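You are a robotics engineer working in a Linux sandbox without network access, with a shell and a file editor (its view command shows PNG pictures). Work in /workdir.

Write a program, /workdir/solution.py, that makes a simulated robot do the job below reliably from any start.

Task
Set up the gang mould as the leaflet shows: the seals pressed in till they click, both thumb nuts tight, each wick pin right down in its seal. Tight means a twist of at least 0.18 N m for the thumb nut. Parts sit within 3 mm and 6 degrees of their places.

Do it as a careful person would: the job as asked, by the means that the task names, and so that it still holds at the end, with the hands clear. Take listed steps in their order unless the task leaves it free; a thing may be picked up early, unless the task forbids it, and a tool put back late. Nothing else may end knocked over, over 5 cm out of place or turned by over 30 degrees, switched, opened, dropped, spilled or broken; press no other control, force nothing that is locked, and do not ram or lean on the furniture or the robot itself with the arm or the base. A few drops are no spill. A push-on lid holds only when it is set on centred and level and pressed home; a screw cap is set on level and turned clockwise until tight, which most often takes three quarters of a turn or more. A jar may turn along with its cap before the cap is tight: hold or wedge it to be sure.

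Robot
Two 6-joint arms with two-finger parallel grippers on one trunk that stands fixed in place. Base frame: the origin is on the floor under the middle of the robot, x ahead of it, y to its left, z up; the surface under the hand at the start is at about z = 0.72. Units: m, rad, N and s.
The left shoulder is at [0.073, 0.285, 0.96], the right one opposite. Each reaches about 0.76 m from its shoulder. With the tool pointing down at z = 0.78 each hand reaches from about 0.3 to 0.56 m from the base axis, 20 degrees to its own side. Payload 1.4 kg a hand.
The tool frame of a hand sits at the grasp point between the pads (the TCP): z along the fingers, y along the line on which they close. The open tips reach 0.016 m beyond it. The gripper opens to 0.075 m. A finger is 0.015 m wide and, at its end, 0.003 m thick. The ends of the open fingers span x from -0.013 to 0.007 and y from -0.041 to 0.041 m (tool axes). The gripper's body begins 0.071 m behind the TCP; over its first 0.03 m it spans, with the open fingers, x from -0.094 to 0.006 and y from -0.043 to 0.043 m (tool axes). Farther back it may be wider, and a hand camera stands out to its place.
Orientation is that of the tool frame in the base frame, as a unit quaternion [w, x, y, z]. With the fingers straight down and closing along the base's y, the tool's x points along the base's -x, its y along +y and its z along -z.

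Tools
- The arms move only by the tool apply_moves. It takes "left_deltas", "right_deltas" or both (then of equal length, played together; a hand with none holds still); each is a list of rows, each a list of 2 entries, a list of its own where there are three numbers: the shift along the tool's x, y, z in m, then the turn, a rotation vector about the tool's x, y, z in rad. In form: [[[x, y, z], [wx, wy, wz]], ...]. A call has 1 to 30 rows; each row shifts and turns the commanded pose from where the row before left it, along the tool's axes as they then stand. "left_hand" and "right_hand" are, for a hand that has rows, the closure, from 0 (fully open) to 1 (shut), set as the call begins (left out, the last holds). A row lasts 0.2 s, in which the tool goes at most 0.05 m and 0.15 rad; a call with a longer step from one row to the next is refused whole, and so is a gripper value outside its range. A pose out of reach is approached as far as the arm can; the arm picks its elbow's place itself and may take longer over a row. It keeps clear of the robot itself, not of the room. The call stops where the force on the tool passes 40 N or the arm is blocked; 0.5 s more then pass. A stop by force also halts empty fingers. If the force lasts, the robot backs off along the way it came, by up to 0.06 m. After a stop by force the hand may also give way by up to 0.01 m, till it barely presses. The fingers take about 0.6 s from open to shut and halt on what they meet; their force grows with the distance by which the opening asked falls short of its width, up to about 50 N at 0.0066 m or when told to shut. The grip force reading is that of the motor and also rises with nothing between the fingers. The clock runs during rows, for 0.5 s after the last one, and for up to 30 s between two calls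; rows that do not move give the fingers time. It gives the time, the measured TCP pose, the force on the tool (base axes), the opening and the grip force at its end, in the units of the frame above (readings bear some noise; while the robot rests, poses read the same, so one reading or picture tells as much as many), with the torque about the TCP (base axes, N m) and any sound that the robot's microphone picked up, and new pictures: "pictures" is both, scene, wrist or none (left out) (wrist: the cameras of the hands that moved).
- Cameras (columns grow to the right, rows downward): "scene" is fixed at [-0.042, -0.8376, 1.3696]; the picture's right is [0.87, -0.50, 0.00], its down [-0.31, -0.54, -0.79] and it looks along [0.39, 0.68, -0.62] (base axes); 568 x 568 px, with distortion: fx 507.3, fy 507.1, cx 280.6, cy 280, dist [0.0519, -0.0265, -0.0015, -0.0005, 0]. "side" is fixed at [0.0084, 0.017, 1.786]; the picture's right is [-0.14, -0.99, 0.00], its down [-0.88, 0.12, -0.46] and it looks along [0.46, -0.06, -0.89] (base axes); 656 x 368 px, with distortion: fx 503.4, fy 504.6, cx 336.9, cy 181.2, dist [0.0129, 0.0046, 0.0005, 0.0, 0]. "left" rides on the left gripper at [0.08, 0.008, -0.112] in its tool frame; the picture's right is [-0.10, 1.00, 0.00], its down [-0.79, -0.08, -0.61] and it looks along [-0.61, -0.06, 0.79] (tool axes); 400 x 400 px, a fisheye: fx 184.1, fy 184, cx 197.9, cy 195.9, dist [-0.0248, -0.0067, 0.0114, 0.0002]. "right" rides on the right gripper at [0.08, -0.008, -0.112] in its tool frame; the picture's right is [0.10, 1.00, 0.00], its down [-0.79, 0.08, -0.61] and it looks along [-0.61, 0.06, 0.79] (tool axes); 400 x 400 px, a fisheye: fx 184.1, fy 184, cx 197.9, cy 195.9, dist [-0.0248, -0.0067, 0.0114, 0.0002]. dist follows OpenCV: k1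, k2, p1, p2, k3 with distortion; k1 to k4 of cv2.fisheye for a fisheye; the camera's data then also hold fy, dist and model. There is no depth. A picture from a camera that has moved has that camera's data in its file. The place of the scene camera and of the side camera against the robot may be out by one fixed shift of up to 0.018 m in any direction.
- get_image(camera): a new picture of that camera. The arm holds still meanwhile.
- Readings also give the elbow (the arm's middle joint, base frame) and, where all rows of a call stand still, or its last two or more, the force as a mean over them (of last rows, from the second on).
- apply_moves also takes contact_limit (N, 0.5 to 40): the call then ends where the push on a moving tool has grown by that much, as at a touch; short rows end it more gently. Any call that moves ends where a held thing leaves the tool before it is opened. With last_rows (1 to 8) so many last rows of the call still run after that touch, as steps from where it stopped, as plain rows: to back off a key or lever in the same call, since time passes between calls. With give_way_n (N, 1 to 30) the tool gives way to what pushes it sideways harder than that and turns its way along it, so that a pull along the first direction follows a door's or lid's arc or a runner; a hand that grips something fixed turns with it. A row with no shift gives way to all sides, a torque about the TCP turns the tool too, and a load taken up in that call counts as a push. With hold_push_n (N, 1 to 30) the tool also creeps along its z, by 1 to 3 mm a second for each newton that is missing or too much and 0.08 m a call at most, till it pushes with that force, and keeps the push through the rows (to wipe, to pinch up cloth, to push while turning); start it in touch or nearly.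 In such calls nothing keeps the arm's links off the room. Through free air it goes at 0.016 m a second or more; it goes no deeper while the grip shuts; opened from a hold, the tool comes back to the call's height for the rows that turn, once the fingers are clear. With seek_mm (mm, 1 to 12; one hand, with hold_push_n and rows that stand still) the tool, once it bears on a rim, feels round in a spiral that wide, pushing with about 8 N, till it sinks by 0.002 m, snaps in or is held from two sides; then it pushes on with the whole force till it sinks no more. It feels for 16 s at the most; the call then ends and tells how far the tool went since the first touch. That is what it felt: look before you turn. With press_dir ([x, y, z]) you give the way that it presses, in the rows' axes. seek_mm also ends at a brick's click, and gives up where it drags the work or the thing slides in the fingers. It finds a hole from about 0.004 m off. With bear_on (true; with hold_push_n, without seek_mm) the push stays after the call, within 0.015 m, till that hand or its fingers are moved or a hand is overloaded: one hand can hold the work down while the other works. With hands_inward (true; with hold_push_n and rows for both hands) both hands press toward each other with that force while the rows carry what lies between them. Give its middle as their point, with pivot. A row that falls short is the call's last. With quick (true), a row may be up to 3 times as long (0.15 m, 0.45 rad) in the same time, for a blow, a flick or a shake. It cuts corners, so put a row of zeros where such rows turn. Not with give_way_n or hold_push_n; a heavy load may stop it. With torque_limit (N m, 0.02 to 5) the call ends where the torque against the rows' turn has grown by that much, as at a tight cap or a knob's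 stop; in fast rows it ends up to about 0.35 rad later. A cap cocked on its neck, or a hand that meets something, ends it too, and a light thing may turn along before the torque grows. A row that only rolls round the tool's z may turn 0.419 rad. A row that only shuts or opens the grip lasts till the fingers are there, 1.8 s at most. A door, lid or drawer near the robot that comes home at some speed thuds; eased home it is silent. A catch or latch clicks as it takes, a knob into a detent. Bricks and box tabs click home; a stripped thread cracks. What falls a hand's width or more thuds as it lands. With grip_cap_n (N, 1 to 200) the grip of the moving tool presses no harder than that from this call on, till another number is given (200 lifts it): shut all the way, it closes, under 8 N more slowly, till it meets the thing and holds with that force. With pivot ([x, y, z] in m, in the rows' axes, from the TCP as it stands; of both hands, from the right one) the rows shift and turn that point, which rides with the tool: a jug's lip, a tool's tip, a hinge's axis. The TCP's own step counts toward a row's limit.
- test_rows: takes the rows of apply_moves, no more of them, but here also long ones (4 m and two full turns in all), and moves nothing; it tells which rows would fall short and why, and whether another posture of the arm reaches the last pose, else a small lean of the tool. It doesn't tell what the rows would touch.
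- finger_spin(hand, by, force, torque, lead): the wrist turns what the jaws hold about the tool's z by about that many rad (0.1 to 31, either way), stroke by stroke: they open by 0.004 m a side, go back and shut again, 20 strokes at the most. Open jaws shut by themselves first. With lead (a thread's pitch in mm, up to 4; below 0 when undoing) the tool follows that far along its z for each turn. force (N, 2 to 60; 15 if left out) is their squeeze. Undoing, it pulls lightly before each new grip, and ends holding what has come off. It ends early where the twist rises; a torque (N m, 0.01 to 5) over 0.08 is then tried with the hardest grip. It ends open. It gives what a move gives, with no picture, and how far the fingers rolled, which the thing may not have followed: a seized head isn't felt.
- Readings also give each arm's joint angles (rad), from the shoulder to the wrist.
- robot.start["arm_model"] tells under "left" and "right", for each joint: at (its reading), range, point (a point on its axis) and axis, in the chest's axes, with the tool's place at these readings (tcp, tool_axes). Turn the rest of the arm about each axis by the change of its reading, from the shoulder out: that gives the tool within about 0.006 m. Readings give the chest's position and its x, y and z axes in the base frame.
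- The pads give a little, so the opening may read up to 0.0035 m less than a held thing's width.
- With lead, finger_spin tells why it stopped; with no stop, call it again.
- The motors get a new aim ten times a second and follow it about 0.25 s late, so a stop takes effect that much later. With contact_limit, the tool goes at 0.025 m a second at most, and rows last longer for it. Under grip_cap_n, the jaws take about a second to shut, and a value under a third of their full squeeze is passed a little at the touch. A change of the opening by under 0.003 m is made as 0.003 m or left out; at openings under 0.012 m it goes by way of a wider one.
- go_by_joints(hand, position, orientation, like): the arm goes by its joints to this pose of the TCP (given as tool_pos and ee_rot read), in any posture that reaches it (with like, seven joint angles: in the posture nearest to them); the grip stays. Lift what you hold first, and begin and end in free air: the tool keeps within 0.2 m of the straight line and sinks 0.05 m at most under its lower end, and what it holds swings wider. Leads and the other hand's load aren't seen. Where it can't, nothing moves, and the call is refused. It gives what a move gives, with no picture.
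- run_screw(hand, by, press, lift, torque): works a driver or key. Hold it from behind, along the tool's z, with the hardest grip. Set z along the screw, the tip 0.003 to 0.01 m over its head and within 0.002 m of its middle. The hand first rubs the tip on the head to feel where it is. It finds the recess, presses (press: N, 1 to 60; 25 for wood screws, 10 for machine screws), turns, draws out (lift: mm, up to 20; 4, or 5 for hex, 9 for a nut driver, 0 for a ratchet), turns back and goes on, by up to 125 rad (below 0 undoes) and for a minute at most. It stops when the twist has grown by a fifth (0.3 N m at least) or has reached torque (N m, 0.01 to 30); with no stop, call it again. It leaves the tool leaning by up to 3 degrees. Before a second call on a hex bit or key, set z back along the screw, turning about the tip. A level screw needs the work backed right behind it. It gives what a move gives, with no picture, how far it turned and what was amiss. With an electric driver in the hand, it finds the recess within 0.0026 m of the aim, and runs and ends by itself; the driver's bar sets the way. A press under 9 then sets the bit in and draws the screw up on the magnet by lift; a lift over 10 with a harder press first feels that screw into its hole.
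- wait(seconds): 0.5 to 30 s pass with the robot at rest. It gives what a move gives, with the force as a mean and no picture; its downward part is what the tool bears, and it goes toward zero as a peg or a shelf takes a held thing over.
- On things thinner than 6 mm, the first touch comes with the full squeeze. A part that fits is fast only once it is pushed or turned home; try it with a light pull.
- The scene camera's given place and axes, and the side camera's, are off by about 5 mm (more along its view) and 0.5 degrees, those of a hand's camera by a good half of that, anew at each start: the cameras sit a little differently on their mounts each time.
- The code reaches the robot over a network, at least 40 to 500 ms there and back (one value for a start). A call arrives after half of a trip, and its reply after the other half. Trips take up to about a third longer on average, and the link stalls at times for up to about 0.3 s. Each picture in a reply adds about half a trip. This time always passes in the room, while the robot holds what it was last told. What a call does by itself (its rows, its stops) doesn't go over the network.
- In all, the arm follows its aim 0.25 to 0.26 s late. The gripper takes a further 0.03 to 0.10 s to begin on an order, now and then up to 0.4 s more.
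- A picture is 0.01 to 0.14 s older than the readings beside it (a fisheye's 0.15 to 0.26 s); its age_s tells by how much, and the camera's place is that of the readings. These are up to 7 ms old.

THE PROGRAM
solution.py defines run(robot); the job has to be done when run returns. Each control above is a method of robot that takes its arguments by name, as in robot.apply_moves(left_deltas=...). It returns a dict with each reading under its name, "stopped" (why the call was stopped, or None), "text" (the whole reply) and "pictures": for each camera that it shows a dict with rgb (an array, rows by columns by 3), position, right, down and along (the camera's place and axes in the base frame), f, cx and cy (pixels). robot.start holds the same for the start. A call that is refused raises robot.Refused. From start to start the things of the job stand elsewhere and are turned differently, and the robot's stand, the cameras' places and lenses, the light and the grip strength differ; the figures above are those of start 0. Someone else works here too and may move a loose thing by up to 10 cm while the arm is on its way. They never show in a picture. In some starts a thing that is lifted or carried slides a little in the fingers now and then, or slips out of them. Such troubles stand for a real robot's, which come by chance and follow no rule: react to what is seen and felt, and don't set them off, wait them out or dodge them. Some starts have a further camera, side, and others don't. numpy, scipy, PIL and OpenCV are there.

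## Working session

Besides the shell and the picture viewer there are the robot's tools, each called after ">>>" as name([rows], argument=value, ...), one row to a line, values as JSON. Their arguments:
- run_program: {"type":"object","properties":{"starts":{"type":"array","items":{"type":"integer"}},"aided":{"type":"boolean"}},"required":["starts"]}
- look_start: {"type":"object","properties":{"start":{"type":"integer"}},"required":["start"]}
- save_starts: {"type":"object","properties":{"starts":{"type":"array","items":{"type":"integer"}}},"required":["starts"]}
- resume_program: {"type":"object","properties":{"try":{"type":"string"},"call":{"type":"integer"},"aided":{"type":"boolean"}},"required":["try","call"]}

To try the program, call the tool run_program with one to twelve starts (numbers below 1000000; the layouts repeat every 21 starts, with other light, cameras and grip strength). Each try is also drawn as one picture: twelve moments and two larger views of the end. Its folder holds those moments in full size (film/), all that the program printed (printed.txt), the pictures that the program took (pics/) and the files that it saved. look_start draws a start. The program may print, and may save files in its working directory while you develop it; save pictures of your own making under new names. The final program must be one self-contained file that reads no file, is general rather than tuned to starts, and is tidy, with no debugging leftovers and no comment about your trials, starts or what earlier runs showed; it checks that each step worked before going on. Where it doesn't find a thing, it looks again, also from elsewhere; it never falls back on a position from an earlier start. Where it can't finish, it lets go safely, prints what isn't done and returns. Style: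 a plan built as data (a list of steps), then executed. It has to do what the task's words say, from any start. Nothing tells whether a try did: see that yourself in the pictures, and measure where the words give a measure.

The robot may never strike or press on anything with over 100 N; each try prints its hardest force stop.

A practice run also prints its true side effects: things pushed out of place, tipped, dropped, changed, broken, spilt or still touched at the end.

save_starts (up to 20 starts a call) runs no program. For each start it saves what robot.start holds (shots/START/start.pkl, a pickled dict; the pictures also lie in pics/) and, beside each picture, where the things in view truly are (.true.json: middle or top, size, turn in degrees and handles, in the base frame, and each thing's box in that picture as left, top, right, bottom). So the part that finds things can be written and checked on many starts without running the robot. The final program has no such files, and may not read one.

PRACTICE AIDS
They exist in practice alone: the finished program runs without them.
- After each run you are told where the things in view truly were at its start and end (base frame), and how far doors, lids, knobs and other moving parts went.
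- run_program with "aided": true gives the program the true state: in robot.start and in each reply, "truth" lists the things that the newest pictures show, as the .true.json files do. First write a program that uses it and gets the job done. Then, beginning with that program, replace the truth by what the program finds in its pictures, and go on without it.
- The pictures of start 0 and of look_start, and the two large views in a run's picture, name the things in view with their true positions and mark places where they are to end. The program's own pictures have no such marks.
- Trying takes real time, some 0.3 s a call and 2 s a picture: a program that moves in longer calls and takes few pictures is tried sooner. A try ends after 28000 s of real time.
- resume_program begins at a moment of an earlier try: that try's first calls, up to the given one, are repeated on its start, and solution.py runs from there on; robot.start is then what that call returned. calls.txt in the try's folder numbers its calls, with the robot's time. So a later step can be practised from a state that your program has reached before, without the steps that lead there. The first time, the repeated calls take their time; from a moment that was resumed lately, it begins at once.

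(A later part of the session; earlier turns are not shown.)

```bash
cd /workdir && cat s/h_handling.py
```

```text
# ---------------------------------------------------------------- taking and placing

HOVER = 0.006
SLIDES = [(down * MM, sideways * MM, tilt) for tilt, sideways, down in product((0, -0.1, 0.1), (0, -4, 4), (0, 4, 8, -4))]
NUDGES = [MM * max(k - 1, 0) ** 0.5 * 0.7 * np.array([np.cos(2.4 * k), np.sin(2.4 * k), 0]) for k in range(16)]


@dataclass
class Move:
    """One way to carry a part: by which arm, in which hold, turned how at the start, and to which pose."""
    cost: float
    arm: Arm
    part: Part
    hold: np.ndarray
    yaw: float
    goal: np.ndarray
    final: bool


class Handler(Bench):
    """Takes parts up and brings them to their places."""

    def taking(self, arm, kind, pose, things):
        """The cost of taking a standing part up, or of setting it down, for each hold and turn."""
        return self.rate(arm, kind.holds, pose @ turn(2, kind.yaws), kind.exit, kind.width + 0.016, things)

    def best_move(self, parts, goals):
        """The best way to bring one of the parts to one of the goals: (pose, costs by arm, further cost, final)."""
        kind, moves = parts[0].kind, []
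        for arm, part in product(self.arms, parts):
            first = self.taking(arm, kind, part.pose, self.obstacles(part))
            for pose, costs, further, final in goals:
                total = first.min(1) + costs[arm].min(1)
                k = total.argmin()
                moves.append(Move(total[k] + further, arm, part, kind.holds[k], kind.yaws[first[k].argmin()],
                                  pose @ turn(2, kind.yaws[costs[arm][k].argmin()]), final))
        return min(moves, key=lambda move: move.cost)

    def stopovers(self, kind, seating):
        """Goals on the table from which a hand can bring a part on to its seat."""
        goals = []
        for spot in self.free_spots():
            costs = {arm: self.taking(arm, kind, spot, self.obstacles() + [(MOULD, self.base)]) for arm in self.arms}
            onward = min((costs[arm].min(1) + seating[arm].min(1)).min() for arm in self.arms)
            goals.append((spot, costs, onward + 0.5, False))
        return goals

    def layings(self, part, tilts):
        """Goals at which a fallen part touches the table at one of those tilts (degrees), the first being the best."""
        kind, things, goals = part.kind, self.obstacles(part), []
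        for spot, tilt in product(self.free_spots(part)[:3], tilts):
            for yaw in YAWS[::3] if tilt else [0]:
                pose = spot @ turn(2, yaw) @ kind.shape.lying(tilt * DEG)
                if clearance(shift(0.015 * Z) @ pose, load_balls(kind.shape, np.eye(4)), things) > 0.012:
                    costs = {arm: self.taking(arm, kind, pose, things) for arm in self.arms}
                    goals.append((pose, costs, 3 * abs(tilt - tilts[0]) * DEG, False))
        return goals

    def best_turn(self, part, seat):
        """The best move that stands a fallen part up, or lays it so that the next one can. A pin goes on to its seat."""
        kind, side = part.kind, part.kind.rests[0]
        if kind.leeway:
            goals = self.layings(part, (0, kind.leeway / 2, kind.leeway))
        else:
            awkward = np.where((ALL_PITCHES < 0) | (ALL_PITCHES > PITCHES[-1]), np.inf, 0)[:, None]
            goals = [(seat, {arm: costs + awkward for arm, costs in self.seating(kind, seat, part).items()}, 0, True)]
        last = {arm: np.min([costs[arm].min(1) + further for _, costs, further, _ in goals], 0) for arm in self.arms}
        for pose, costs, further, _ in self.layings(part, (side, side + 7)[:1 + bool(kind.leeway)]):
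            goals.append((pose, costs, further + 1 + min((costs[arm].min(1) + last[arm]).min() for arm in self.arms), False))
        return self.best_move([part], goals)

    def seating(self, kind, seat, part=None):
        """For each arm, the cost of seating a part for each hold and turn."""
        return {arm: self.rate(arm, kind.holds, seat @ turn(2, kind.yaws), kind.entry + 4 * HOVER, kind.width + 0.008,
                               self.obstacles(part)) for arm in self.arms}

    def choose(self, kind, seat):
        """The best move that brings a part of this kind to the seat, or nearer to that. A fallen part comes first."""
        for part in self.loose(kind):
            if part.doubtful:
                self.inspect(part)
        astray = self.brought_to(seat)
        parts = [astray] if astray else self.loose(kind)
        if not parts:
            raise Trouble(f"no {kind.name} is in sight")
        lying = [part for part in parts if part.kind is not kind]
        if lying:
            move = self.best_turn(lying[0], seat)
        else:
            seating = self.seating(kind, seat, astray)
            goals = [(seat, seating, 0, True)]
            move = self.best_move(parts, goals)
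            if move.cost > 2.2 and not kind.foot and not astray:
                move = self.best_move(parts, goals + self.stopovers(kind, seating))
        if move.cost == np.inf:
            raise OutOfReach(f"no hand can bring a {kind.name} to its place")
        return move

    def bring_out(self):
        """Moves the parts that the growing mould would hide from the hands to free places."""
        def cost(part, things):
            return min(self.taking(arm, part.kind, part.pose, things).min() for arm in self.arms)

        lasting = self.fixtures() + [pin.body for pin in self.loose(PINS)]
        for part in self.loose(TUBES) + self.loose(NUTS) + self.loose(CAPS):
            later = cost(part, lasting + [(MOULD, self.base)])
            if later > 1.2 and later > cost(part, lasting) + 0.4:
                move = self.best_move([part], self.stopovers(part.kind, self.seating(part.kind, self.seat(part.kind, 0))))
                note('out', part.kind.name, f2([later, move.cost]), mm(place_of(part.pose)), mm(place_of(move.goal)))  #D
                if move.cost < np.inf:
                    self.pick(move.arm, part, move.hold, move.yaw)
                    self.set_down(move.arm, move.goal)

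    def free_spots(self, but=None):
        """A few places on the table, within both hands' reach, with nothing near them."""
        cells = np.array(list(product(np.arange(0.28, 0.47, 0.015), np.arange(-0.3, 0.3, 0.015), [TABLE])))
        gaps = np.min([shape.distance(carry(inv(pose), cells + 0.01 * Z)) for shape, pose in self.obstacles(but)], 0)
        scores = np.minimum(gaps, 0.07) - 0.1 * abs(cells[:, 1]) - 0.1 * abs(cells[:, 0] - 0.36)
        scores[(gaps < 0.04) | (cells[:, 0] < self.base[0, 3] - 0.22)] = -1
        spots = []
        while len(spots) < 5 and scores.max() > -1:
            spots.append(cells[scores.argmax()])
            scores[norm(cells - spots[-1]) < 0.06] = -1
        return [shift(spot) for spot in spots]

    def others(self, part):
        return [(RACK, self.rack)] * (part.kind is not PINS) + [other.body for other in self.parts if other is not part]

    def locate(self, part, view):
        """Measures a part in a close view."""
        lying = part.kind in UPRIGHT
        if lying:
            match = fit_tumbled([view.keyed(part.kind.key)], *part.body, self.others(part))
        else:
            rise = 0.0012 if part.kind is PINS or part.seated else 0.003
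            match = self.match([view], part.kind, part.pose, rise, (6, 4, 3, 2, 1.5, 1), self.others(part))
        note('   locate', part.kind.name, match.count, f2(match.support), mm(place_of(match.pose) - place_of(part.pose)))  #D
        if match.support < (0.25 if lying else 0.42):
            self.lose(part)
            raise Trouble(f"the {part.kind.name} is not where it was")
        part.pose = match.pose

    def close_views(self, part, count):
        """Slanting views of a part from close by and from different sides."""
        holds = shift(0.035 * Z) @ grips(0.01, pitches=np.arange(0, 51, 10) * DEG)
        poses = standing(*part.middle, YAWS)
        costs = {arm: self.rate(arm, holds, poses, 0.02, FULL_OPENING, self.obstacles()) for arm in self.arms}
        arm = min(self.arms, key=lambda arm: costs[arm].min())
        if costs[arm].min() == np.inf:
            raise Trouble(f"no hand gets near the {part.kind.name}")
        self.park(self.other(arm))
        for _ in range(count):
            k, j = np.unravel_index(costs[arm].argmin(), costs[arm].shape)
            costs[arm] += 3 * np.exp(-((YAWS - YAWS[j]) / 0.7) ** 2)
            arm.open_to(FULL_OPENING)
            self.travel(arm, poses[j] @ inv(holds[k]))
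            yield self.look(arm)

    def inspect(self, part):
        """Finds out which way up a part lies. Of two ways that look alike, that nearer to the expected one counts."""
        lying = FALLEN.get(part.kind, part.kind)
        expected, views = part.middle[:2], list(self.close_views(part, 3))
        scores = self.lying_spots(views, lying) * np.exp(-(norm(GRID - expected) / 0.07) ** 2)
        for other in self.parts:
            scores[norm(GRID - other.middle[:2]) < 0.022 * (other is not part and other.kind.name == lying.name)] = 0
        xy = (best_spots(scores, 1, 0.15) + [expected])[0]
        ways = ways_of_lying(views, lying, np.r_[xy, self.floor(xy)], self.others(part))
        agreement, pose = max(ways, key=lambda way: way[0] + 0.04 * way[1][:3, 2] @ part.pose[:3, 2])
        note('inspect', len(LOG) - 1, lying.name, mm(expected), mm(xy), [f2([a, tilt_of(p) / DEG]) for a, p in ways[:4]], f2(agreement))  #D
        part.kind, part.pose, part.doubtful = lying, pose, False
        if agreement < 0.5:
            self.mirages.append(expected)
            self.lose(part)
            raise Trouble(f"the {lying.name} is not where it seemed to be")
        if tilt_of(pose) < 0.3:
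            part.kind, part.pose = UPRIGHT[lying], standing(*place_of(pose))

    def lose(self, part):
        """Forgets where a part is. One that was lost at its seat will be looked for there first."""
        if part.seat is None or norm(place_of(part.pose - part.seat)[:2]) > 0.04:
            self.parts.remove(part)
        else:
            part.pose, part.seated = part.seat, False

    def measure_hold(self, arm, with_point=False):
        """Measures how the part lies between the fingers; returns the view.

        A pin's lean shows only with its point over bare table; None is returned till it is known well.
        """
        view, part = self.look(arm), arm.part
        frame, up = arm.tool() @ shift(TIP), arm.hold[:3, 2]
        slack = np.diag(np.square([0.0015, 0.0005, 0.0015, 0.008, 0.025, 0.008]))
        if part.kind is PINS:
            slack = np.diag(np.square([0.0004, 0.0005, 0.0004, 0.008, 1e-4, 0.008]))
            slack[:3, :3] += np.outer(up, up) * 0.002 ** 2
        slides = rigid([[*(sideways * np.cross(Y, up) - down * up), 0, tilt, 0]
                        for down, sideways, tilt in (SLIDES[:4] if part.kind is PINS else SLIDES)])
        bodies = [(part.kind.shape, arm.tool() @ np.diag([1, share, 1, 1]) @ arm.hold) for share in part.kind.squashes]
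        match = best_fit(view, bodies, slack, frame, self.others(part), slides)
        note('   hold', match.count, f2(match.support), mm(six_of(inv(frame) @ match.pose)), mm(arm.opening), 'tip', mm(carry(inv(arm.hold), TIP)))  #D
        if match.support < 0.3 and part.kind is not PINS:
            raise Trouble(f"the {part.kind.name} is not seen in the hand")
        match.covariance[4, 4] += 0.05 ** 2
        correction = pull_to_rod_end(view, match, match.pose @ shift(-TIP) @ arm.hold) if with_point else 0
        if correction < np.inf:
            arm.hold = shift(TIP) @ inv(frame) @ match.pose @ shift(-TIP) @ arm.hold
            part.pose = arm.tool() @ arm.hold
        return view if correction < 0.008 else None

    def take_hold(self, arm, kind, tool):
        """Shuts the fingers on a part; tells whether they have it by the right width.

        A seal is first held lightly, so that the finger tips can slide down onto its flange.
        """
        for rise in (0, 0.003):
            arm.settle(shift(rise * Z) @ tool)
            arm.grip(4 if kind is SEALS else kind.squeeze)
            note('   gripped', mm(arm.opening), arm.reading[arm.side + '_grasp_force'])  #D
            if arm.opening < kind.width + 0.0015:
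                break
            arm.open_to(kind.width + 0.016)
            arm.send([STILL] * 2)
        if not -0.006 < arm.opening - kind.width < 0.0015:
            return False
        if kind is SEALS:
            arm.press(arm.q, TIP, 10)
            arm.grip(kind.squeeze)
            arm.glide([arm.q])
        return True

    def lift(self, arm):
        """Takes the held part straight up from where it waited, or out of its seat."""
        part, rise = arm.part, arm.part.kind.exit
        if part.seat is not None:
            rise = part.seat[2, 3] + part.kind.entry + 2 * HOVER - (arm.tool() @ arm.hold)[2, 3]
        arm.slide(shift(max(rise, 0) * Z) @ arm.tool())

    def pick(self, arm, part, hold, yaw):
        """Takes a part up."""
        kind = part.kind

        def grasp():
            return part.pose @ turn(2, yaw) @ inv(hold)

        self.park(self.other(arm))
        arm.open_to(kind.width + (0.02 if part.seat is None else 0.012))
        self.travel(arm, grasp() @ shift(-BACK_OFF * Z))
        for _ in range(2):
            self.locate(part, self.look(arm))
            arm.slide(grasp())
        if not self.take_hold(arm, kind, grasp()):
            self.lose(part)
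            raise Trouble(f"the fingers missed the {kind.name}")
        arm.part, arm.hold = part, hold @ shift(six_of(inv(arm.tool() @ hold) @ part.pose @ turn(2, yaw))[:3])
        arm.hold[1, 3], arm.weight = hold[1, 3], kind.weight
        part.clicked = False
        if part.seat is None:
            part.home = part.pose @ turn(2, yaw)
        self.lift(arm)
        if kind not in UPRIGHT:
            self.measure_hold(arm)

    def hover(self, arm, mouth):
        """Brings the held part over the mouth of its seat, and takes a picture there."""
        self.travel(arm, shift(4 * HOVER * Z) @ mouth @ inv(arm.hold))
        arm.trails = []
        arm.come_down(shift(2 * HOVER * Z) @ mouth @ inv(arm.hold))
        return self.measure_hold(arm)

    def offset(self, arm, pose):
        """Where the held part's foot is, seen from a place."""
        return place_of(arm.tool() @ arm.hold - pose)

    def peck(self, arm, mouth, depth):
        """Comes down over a mouth till the held part is true to it, then goes that far below it."""
        for _ in range(4):
            arm.come_down(shift(HOVER * Z) @ mouth @ inv(arm.hold))
            miss = self.offset(arm, shift(HOVER * Z) @ mouth)
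            note('   over', mm(miss), mm(six_of(inv(mouth) @ arm.tool() @ arm.hold)[3:]))  #D
            if norm(miss * [1, 1, 0.3]) < 0.0013:
                break
        if miss[2] > 0.006:
            raise Trouble(f"something is in the way of the {arm.part.kind.name}")
        arm.go_on_down(shift(-depth * Z) @ mouth @ inv(arm.hold))

    def is_down(self, arm, pose, height, aside=0.006):
        """Whether the held part's foot is below that height over a place, and not beside it."""
        offset = self.offset(arm, pose)
        note('   at', mm(offset), mm((arm.tool() @ arm.hold)[:2, 2]), arm.reading[arm.side + '_wrist_force'], mm(arm.opening), 'need', mm(height))  #D
        return offset[2] < height and norm(offset[:2]) < aside

    def entries(self, arm, mouth, bite):
        """Tries the held part on the mouth of its seat, ever farther from the middle; yields when it sinks that deep."""
        self.hover(arm, mouth)
        for number, nudge in enumerate(NUDGES, 1):
            self.peck(arm, shift(nudge) @ mouth, 0.004)
            sunk = shift(nudge + (self.offset(arm, mouth)[2] - 0.002) * Z) @ mouth
            arm.wiggle(arm.joints_for(sunk @ inv(arm.hold)), place_of(arm.hold), 2.2, 1.2)
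            entered = self.is_down(arm, mouth, -bite)
            if entered:
                yield
                arm.glide([arm.q])
            if entered or number % 3 == 0:
                arm.come_down(shift(2 * HOVER * Z) @ mouth @ inv(arm.hold))
                self.measure_hold(arm)
        raise Trouble(f"the {arm.part.kind.name} does not go into its place")

    def enter(self, arm, mouth, bite):
        next(self.entries(arm, mouth, bite))

    def let_go(self, arm):
        """Opens the fingers as wide as the things nearby allow, and backs the hand off."""
        part, arm.weight = arm.part, 0.0
        arm.glide([arm.q])
        part.pose = arm.tool() @ arm.hold
        way = arm.tool() @ shift(np.linspace(0, -BACK_OFF, 5)[:, None] * Z)
        margins = np.arange(0.02, 0.004, -0.003)
        gaps = [clearance(way, hand_balls(part.kind.width + margin)[:-17], self.obstacles(part)).min() for margin in margins]
        margin = margins[(np.minimum(gaps, margins / 2) + 0.1 * margins).argmax()]
        note('   let go', mm(margin), mm(gaps))  #D
        arm.open_to(part.kind.width + margin)
        arm.part = None
        arm.send([STILL] * 2)
        arm.slide(way[-1])

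    def set_down(self, arm, goal):
        """Puts the held part down on the table or on its rest."""
        part = arm.part
        self.travel(arm, shift(0.012 * Z) @ goal @ inv(arm.hold))
        if part.kind not in UPRIGHT:
            with suppress(Trouble):
                self.measure_hold(arm)
        arm.slide(goal @ inv(arm.hold), 0.04)
        arm.press(arm.joints_for(goal @ inv(arm.hold)), place_of(arm.hold), 1.5 + arm.weight)
        self.let_go(arm)
        if part.kind is FALLEN[TUBES] and tilt_of(goal) < 0.3:
            part.kind = TUBES
        part.doubtful = part.kind in UPRIGHT
        if not part.doubtful:
            part.pose = standing(*place_of(part.pose)[:2], goal[2, 3], yaw_of(goal) * (part.kind is PLATES))

    def fetch(self, kind, seat):
        """Gets a part of this kind into a hand that can seat it; returns that arm and the pose to give the part."""
        for arm in self.arms:
            if arm.part:
                poses = seat @ turn(2, kind.yaws)
                costs = self.rate(arm, arm.hold[None], poses, kind.entry + HOVER, kind.width + 0.005, self.obstacles(arm.part))
                return arm, poses[costs.argmin()]
        for _ in range(6):
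            move = self.choose(kind, seat)
            note('move', kind.name, move.arm.side, f2([move.cost, np.arccos(-move.hold[2, 2]) / DEG, move.yaw / DEG, yaw_of(move.goal) / DEG]), mm(place_of(move.part.pose)), move.final or (mm(place_of(move.goal)), f2([tilt_of(move.part.pose) / DEG, tilt_of(move.goal) / DEG])))  #D
            self.pick(move.arm, move.part, move.hold, move.yaw)
            if move.final:
                move.part.kind = kind
                return move.arm, move.goal
            self.set_down(move.arm, move.goal)
        raise Trouble(f"no hand can bring a {kind.name} to its place")
```

```bash
cd /workdir && cat s/i_steps.py s/j_plan.py s/y_dev.py
```

```text
# ---------------------------------------------------------------- the steps of the job

NUT_GAP = NUTS.width + 0.012
TIGHT = 0.25  # twist beyond the wrist's own friction
ASTRAY = shift(MM * np.array(list(product((-6, 0, 6), (-6, 0, 6), (0, 7, 14)))))
PIN_NUDGES = shift(MM * np.array([[[0, 0, 0], [3, 0, 0], [-3, 0, 0]], [[0, 0, 0], [0, 3, 0], [0, -3, 0]],
                                  [[0, 0, 0], [5, 0, 0], [-5, 0, 0]]]))


class Job(Handler):
    """Seats each kind of part in its own way, and checks that it sits."""

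    def lower(self, arm, goal, heights):
        """Works the held part down its seat, stop by stop."""
        for height in heights:
            tool = shift(height * Z) @ goal @ inv(arm.hold)
            arm.slide(tool, 0.03)
            for push in (2.0, 3.0, 4.0):
                arm.wiggle(arm.joints_for(tool), place_of(arm.hold), push, 0.5 * push)
                if self.is_down(arm, goal, height + 0.003):
                    break
            else:
                raise Trouble(f"the {arm.part.kind.name} sticks on its way down")

    def sits(self, arm, part, proud=0.0):
        """Looks whether a part that was let go is in its seat, or at most `proud` above it."""
        kind, view = part.kind, self.look(arm)
        frame = part.seat @ shift(kind.spot[1] * Z)
        match = best_fit(view, [(kind.shape, part.seat @ shift(proud / 2 * Z))], spread(0.002, 0.002 + proud / 3, 0.03, 1e-5),
                         frame @ shift(proud / 2 * Z), self.others(part), ASTRAY)
        part.pose, offset = match.pose @ shift(-kind.spot[1] * Z), place_of(match.pose - frame)
        note('  seen', kind.name, match.count, f2([match.support, spot_share(view, part.pose, *kind.spot)]), mm(six_of(inv(frame) @ match.pose)))  #D
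        if match.support < (0.4 if spot_share(view, part.pose, *kind.spot) > 0.15 else 0.7):
            self.parts.remove(part)
            raise Trouble(f"the {kind.name} is not at its place")
        return norm(offset - np.clip(offset[2], 0, proud) * Z) < 0.0045 and (part.clicked or kind is not SEALS)

    def face(self, part):
        """Brings a camera close to the seat of a part; returns its arm."""
        kind, seating = part.kind, self.seating(part.kind, part.seat, part)
        arm = min(self.arms, key=lambda arm: seating[arm].min())
        k, j = np.unravel_index(seating[arm].argmin(), seating[arm].shape)
        self.park(self.other(arm))
        arm.open_to(kind.width + 0.012)
        self.travel(arm, part.seat @ turn(2, kind.yaws[j]) @ inv(kind.holds[k]) @ shift(-BACK_OFF * Z))
        return arm

    def put(self, kind, y, insert, proud=0.0):
        """Sees to it that a part of this kind sits in its seat, and returns it. `insert` takes it in, in the hand."""
        seat = self.seat(kind, y)
        part = self.brought_to(seat)
        if part and part.seated:
            return part
        for arm in self.arms:
            if arm.part and arm.part is not part:
                self.put_back(arm)
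        if not part or part in [arm.part for arm in self.arms] or not self.sits(self.face(part), part, proud):
            arm, goal = self.fetch(kind, seat)
            part = arm.part
            part.seat = seat
            insert(arm, goal)
            self.let_go(arm)
            if not self.sits(arm, part, proud):
                raise Trouble(f"the {kind.name} does not sit right")
        part.pose, part.seated = seat, True
        return part

    def press_seal(self, y):
        def insert(arm, goal):
            for _ in self.entries(arm, shift(SEALS.entry * Z) @ goal, 0.0016):
                q = arm.q
                for force in (18, 22, 26, 30, 33):
                    arm.press(q, place_of(arm.hold), force)
                    self.is_down(arm, goal, 0)  #D
                    if arm.part.clicked:
                        return

        self.put(SEALS, y, insert)

    def stand_tube(self, y):
        def insert(arm, goal):
            self.enter(arm, shift(TUBES.entry * Z) @ goal, 0.0045)
            self.lower(arm, goal, [0])

        self.put(TUBES, y, insert)

    def lay_plate(self):
        def insert(arm, goal):
            self.travel(arm, shift(0.55 * place_of(self.rest - goal) * [1, 1, 0] + 0.06 * Z) @ goal @ inv(arm.hold))
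            self.measure_hold(arm)
            self.enter(arm, shift(PLATES.entry * Z) @ goal, 0.0045)
            self.lower(arm, goal, [0.02, 0.01, 0])

        self.put(PLATES, 0, insert)

    def fasten_nut(self, y):
        def insert(arm, goal):
            self.enter(arm, shift(NUTS.entry * Z) @ goal, 0.0045)
            self.lower(arm, goal, [0.015, 0.007])

        nut = self.put(NUTS, y, insert, proud=0.008)
        nut.seated = False
        if not self.sits(self.tighten(nut), nut):
            raise Trouble("the nut is not down on the plate")
        nut.pose, nut.seated = nut.seat, True

    def widest_stroke(self, nut):
        """The arm that can best turn a nut, and its tool's poses over one clockwise stroke."""
        holds, options = grips(0.0145), []
        for arm in self.arms:
            costs = self.rate(arm, holds, nut.pose @ turn(2, YAWS), 0.004, NUT_GAP, self.obstacles(nut))
            for span in range(3, 15):
                worst = np.lib.stride_tricks.sliding_window_view(costs, span + 1, axis=1).max(-1)
                k, first = np.unravel_index(worst.argmin(), worst.shape)
                yaws = np.linspace(YAWS[first + span], YAWS[first], 4 * int(span / 1.7) + 5)
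                options.append((worst[k, first] + 8 / span, arm, nut.pose @ turn(2, yaws) @ inv(holds[k])))
        cost, arm, tools = min(options, key=lambda option: option[0])
        note('stroke', arm.side, f2(cost), len(tools), f2(np.arccos(-tools[0, 2, 2]) / DEG))  #D
        if cost == np.inf:
            raise Trouble("no hand can turn the nut")
        return arm, tools

    def twist(self, arm, q, wait, **options):
        """One stroke with the fingers shut, and the way back with them open; returns the readings at its end."""
        arm.closure = 1.0
        with suppress(Trouble):
            arm.play(np.vstack([q[:1]] * wait + [arm.pressing(q[1:], TIP, -Z)]), **options)
        reading, reached = arm.reading, norm(q - arm.aim).argmin()
        note('   twist', options, len(q), reading[arm.side + "_moment"][2], reached, mm(arm.opening))  #D
        arm.open_to(NUT_GAP)
        arm.play([arm.aim] * (3 if reading["stopped"] else 1) + list(q[reached::-1]), quick=True)
        return reading

    def holds_out(self, arm, q, force):
        """Whether the nut stops a slow stroke with the twist that it needs."""
        arm.grip(force)
        arm.send([STILL] * 2)
        return "torque grew" in (self.twist(arm, q, 0, torque_limit=TIGHT)["stopped"] or "")

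    def tighten(self, nut):
        """Runs a nut down its stud with quick strokes till it stops two firm ones; returns the arm that did it."""
        arm, tools = self.widest_stroke(nut)
        self.park(self.other(arm))
        arm.open_to(NUT_GAP)
        self.travel(arm, tools[0] @ shift(-BACK_OFF * Z))
        for _ in range(2):
            self.look(arm)
            arm.slide(tools[0])
        q, moments, force = arm.joints_for(tools), [], 30
        for number in range(1, 1400 // len(q)):
            reading = self.twist(arm, q[::4], 3, grip_cap_n=15, quick=True)
            if reading[arm.side + "_gripper_width"] < NUTS.width / 2 and not reading["stopped"]:
                raise Trouble("the fingers miss the nut")
            moments.append(reading[arm.side + "_moment"][2])
            if reading["stopped"] or moments[-1] > np.median(moments) + 0.06 or number % 9 == 0:
                if self.holds_out(arm, q[:13], force) and self.holds_out(arm, q[:13], force):
                    arm.slide(arm.tool() @ shift(-BACK_OFF * Z))
                    return arm
                force += 3
        raise Trouble("the nut does not go tight")

    def set_cap(self, y):
        def insert(arm, goal):
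            self.enter(arm, shift(CAPS.entry * Z) @ goal, 0.004)
            self.lower(arm, goal, [0])

        try:
            return self.put(CAPS, y, insert)
        except OutOfReach:
            if not self.loose(CAPS):
                raise
            self.drag_out(self.loose(CAPS)[0])
            return self.put(CAPS, y, insert)

    def gauge_pin(self, arm):
        """Holds the pin over bare table in front of the rack, to see where its point is."""
        yaw = yaw_of(arm.tool() @ arm.hold)
        for spot in 2 * ([-0.12, -0.02, 0.05], [-0.15, -0.06, 0.06], [-0.11, -0.1, 0.045]):
            poses = standing(*carry(self.rack, spot), YAWS)
            costs = self.rate(arm, arm.hold[None], poses, 0, PINS.width, self.obstacles(arm.part))[0]
            self.travel(arm, poses[(costs + 0.3 * abs(YAWS - yaw)).argmin()] @ inv(arm.hold))
            if self.measure_hold(arm, with_point=True):
                return
        raise Trouble("the pin's point is not seen")

    def thread(self, arm, mouth, cap=None):
        """Gets the held pin's point into a hole. The hub of a cap is measured anew from close by."""
        for nudges in PIN_NUDGES:
            self.gauge_pin(arm)
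            view = self.hover(arm, mouth)
            if cap:
                self.locate(cap, view)
                mouth = standing(*carry(cap.pose, HUB_TOP * Z), yaw_of(mouth))
            for aim in mouth @ nudges:
                self.peck(arm, aim, 0.012)
                if not self.is_down(arm, aim, -0.008):
                    arm.wiggle(arm.joints_for(shift(-0.006 * Z) @ aim @ inv(arm.hold)), TIP, 2.0, 0.9)
                    if not self.is_down(arm, aim, -0.008):
                        continue
                return
            arm.come_down(shift(2 * HOVER * Z) @ mouth @ inv(arm.hold))
        raise Trouble("the pin's point does not go into its hole")

    def push_pin(self, y):
        def insert(arm, goal):
            self.thread(arm, shift(PINS.entry * Z) @ goal, cap)
            arm.go_on_down(shift(0.003 * Z) @ goal @ inv(arm.hold), 0.05)
            self.is_down(arm, goal, 0)  #D
            q = arm.joints_for(goal @ inv(arm.hold))
            for force in (8, 12, 16):
                arm.press(q, TIP, force)
                if self.is_down(arm, goal, 0.001, 0.01) and force > 8:
                    return
            if not self.is_down(arm, goal, 0.004, 0.012):
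                raise Trouble("the pin does not go down into its seal")

        cap = self.set_cap(y)
        self.put(PINS, y, insert)

    def drag_out(self, cap):
        """Gets a cap from behind the pins: hooks it with one of them, drags it round the rack and puts the pin back."""
        x, y, _ = carry(inv(self.rack), place_of(cap.pose))
        corners = np.array([[x, y, 0], [min(x, 0.055), min(y, -0.14), 0], [-0.045, min(y, -0.15), 0]])
        way = carry(self.rack, np.vstack([np.linspace(a, b, 5)[:-1] for a, b in zip(corners, corners[1:])] + [corners[2]]))
        poses = standing(way[:, :1], way[:, 1:2], TABLE + 0.007, YAWS).reshape(-1, 4, 4)
        arm, options = self.arms[1], []
        for pin in self.loose(PINS):
            taking = self.taking(arm, PINS, pin.pose, self.obstacles(pin))
            dragging = self.rate(arm, PINS.holds, poses, 0.027, PINS.width, self.obstacles(pin))
            dragging = dragging.reshape(-1, len(way), len(YAWS)).max(1)
            total = taking.min(1) + dragging.min(1)
            k = total.argmin()
            options.append((total[k], pin, PINS.holds[k], YAWS[taking[k].argmin()], YAWS[dragging[k].argmin()]))
        cost, pin, hold, taking_yaw, dragging_yaw = min(options, key=lambda option: option[0])
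        note('drag', f2([cost, np.arccos(-hold[2, 2]) / DEG, taking_yaw / DEG, dragging_yaw / DEG]), mm(place_of(pin.pose)), mm(corners))  #D
        if cost == np.inf:
            raise Trouble("a cap is out of reach")
        self.pick(arm, pin, hold, taking_yaw)
        self.thread(arm, standing(*carry(cap.pose, HUB_TOP * Z), dragging_yaw), cap)
        for corner in carry(self.rack, corners[1:]):
            arm.slide(standing(*corner[:2], TABLE + 0.007, dragging_yaw) @ inv(arm.hold), 0.05)
        cap.pose = standing(*place_of(arm.tool() @ arm.hold)[:2])
        arm.slide(shift(0.03 * Z) @ arm.tool())
        self.put_back(arm)

    def put_back(self, arm):
        """Returns the held part to where it was taken from."""
        part = arm.part
        part.seat = None
        if tilt_of(part.home) > 0.3:
            part.kind = FALLEN.get(part.kind, part.kind)
        if part.kind is PINS:
            self.thread(arm, shift(0.037 * Z) @ part.home)
            arm.go_on_down(part.home @ inv(arm.hold), 0.04)
            self.is_down(arm, part.home, 0)  #D
            self.let_go(arm)
            part.pose = standing(*place_of(part.home))
        else:
            self.set_down(arm, part.home)
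            part.doubtful |= part.kind in TWO_FACED

    def recover(self, afresh):
        """After a trouble: lifts what is still held clear, or puts it back to begin afresh, and frees empty hands."""
        for arm in self.arms:
            part = arm.part
            arm.glide([arm.q])
            if abs(arm.aim - posture(arm, *PARK)).max() > 0.1:
                arm.setbacks.append(arm.tool())
            if part and abs(arm.opening - part.kind.width) < 0.006 and not part.clicked:
                self.lift(arm)
                if afresh or part.seat is None:
                    self.put_back(arm)
            elif abs(arm.aim - posture(arm, *PARK)).max() > 0.1:
                if part:
                    part.pose = arm.tool() @ arm.hold
                    self.lose(part)
                arm.part, arm.weight = None, 0.0
                arm.open_to(arm.opening + 0.01)
                arm.send([STILL] * 2)
                with suppress(Trouble):
                    arm.slide(arm.tool() @ shift(-BACK_OFF * Z))
        if self.rack is not None and any(map(self.missing, KINDS)):
            self.look_again()


# ---------------------------------------------------------------- the plan

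@dataclass
class Step:
    text: str
    action: callable
    arguments: tuple = ()


def for_each(text, action, places):
    return [Step(text.format(number), action, (y,)) for number, y in enumerate(places, 1)]


PLAN = [
    Step("find the mould and its parts", Job.survey),
    Step("bring out the parts that stand behind the mould", Job.bring_out),
    *for_each("press seal {} in till it clicks", Job.press_seal, POCKETS),
    *for_each("stand tube {} on its seal", Job.stand_tube, POCKETS),
    Step("lay the clamp plate over the tubes", Job.lay_plate),
    *for_each("screw thumb nut {} tight", Job.fasten_nut, POSTS),
    *for_each("set cap {} on its tube", Job.set_cap, POCKETS[::-1]),
    *for_each("push wick pin {} down into its seal", Job.push_pin, POCKETS[::-1]),
]
ATTEMPTS = 10


def perform(job, step):
    for attempt in range(ATTEMPTS):
        try:
            if attempt:
                job.recover(afresh=attempt % 2 == 0)
            return step.action(job, *step.arguments)
        except Trouble as trouble:
            print(f"Could not yet {step.text}: {trouble}.")
            note('TROUBLE', job.robot.n, step.text, trouble)  #D
    raise Trouble(f"could not {step.text}")


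def run(robot):
    job, todo = Job(robot), list(PLAN)
    old = resumed(robot)  #D
    if old: job, todo = old, PLAN[old.__dict__.get('done', 2 + sum(p.seated for p in old.parts)):]; job.__class__ = Job  #D
    try:
        while todo:
            perform(job, todo[0])
            todo.pop(0)
            job.done = len(PLAN) - len(todo); checkpoint(job, PLAN[job.done - 1].action.__name__)  #D
    except Trouble as trouble:
        print(f"Stopping: {trouble}. Not done: {'; '.join(step.text for step in todo)}.")
        with suppress(Trouble):
            job.recover(afresh=True)
    for arm in job.arms:
        with suppress(Trouble):
            job.park(arm)
# ---- development wrapper
import pickle, io, os, time, traceback
LOG = []
def keep_view(v):
    with open('views.pk', 'ab') as f: pickle.dump(v, f)
def note(*a):
    with open('notes.txt', 'a') as f: print(*a, file=f)
def f2(v): return np.round(np.asarray(v, float), 2).tolist()
def mm(v): return np.round(np.asarray(v) * 1000, 1).tolist()
class Recorder:
    def __init__(s, robot): s.r = robot; s.start = robot.start; s.Refused = robot.Refused; s.n = 0; s.clock = robot.start['clock']; LOG.append(('start', {}, dict(robot.start)))
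    def __getattr__(s, name):
        f = getattr(s.r, name)
        def call(**kw):
            r = f(**kw); s.n += 1; s.clock = r.get('clock', s.clock); LOG.append((name, kw, {k: v for k, v in r.items() if k != 'pictures'}))
            for line in r.get('text', '').split('\n'):
                if not line.startswith(('clock', 'stops so far', 'left_', 'right_', 'chest', 'left joints allow', 'right joints allow')) and line.strip(): note('   !', len(LOG) - 1, line[:260])
            return r
        return call
def _rebuild(name): return object.__new__(globals()[name])
class _P(pickle.Pickler):
    def persistent_id(s, o):
        if isinstance(o, Recorder): return ('robot',)
        if isinstance(o, type) and globals().get(o.__name__) is o and o.__module__ == Arm.__module__: return ('g', o.__name__)
        if o is _rebuild: return ('g', '_rebuild')
        if type(o).__name__ in ('Shape', 'Kind'):
            for k, v in globals().items():
                if v is o: return ('g', k)
            if o in UPRIGHT: return ('f', UPRIGHT[o].name.upper() + 'S')
    def reducer_override(s, o):
        if type(o).__module__ == Arm.__module__ and globals().get(type(o).__name__) is type(o): return _rebuild, (type(o).__name__,), o.__dict__
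        return NotImplemented
def dump(o, f):
    with open(f, 'wb') as h: _P(h).dump(o)
def undump(f, robot=None):
    class U(pickle.Unpickler):
        def persistent_load(s, i): return robot if i[0] == 'robot' else FALLEN[globals()[i[1]]] if i[0] == 'f' else globals()[i[1]]
    return U(open(f, 'rb')).load()
def checkpoint(job, label):
    rec = job.robot; os.makedirs('ck', exist_ok=True)
    dump((rec.n, job), 'ck/%04d_%.2f_%s.pkl' % (rec.n, rec.clock, label.replace(' ', '-')))
    note('== ck', rec.n, 't', rec.clock, label)
def resumed(rec):
    if rec.start['clock'] == 0: return None
    import glob
    f = open('/workdir/ckpt/use.txt').read().split()
    f = min(f, key=lambda x: abs(float(os.path.basename(x).split('_')[1]) - rec.start['clock']))
    rec.n, job = undump(f, rec); note('resumed', f, rec.start['clock']); job.__dict__.setdefault('mirages', []); [a.__dict__.setdefault('setbacks', []) for a in job.arms]; return job
def wrapped(main):
    def run(robot):
        rec = Recorder(robot); t = time.time()
        try: main(rec)
        except BaseException: note(traceback.format_exc()); print(traceback.format_exc()[-900:])
        finally: pickle.dump(LOG, open("log.pkl", "wb")); note('real', round(time.time() - t), 'sim', rec.clock, 'calls', rec.n, 'cpu', round(time.process_time()))
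    return run
```

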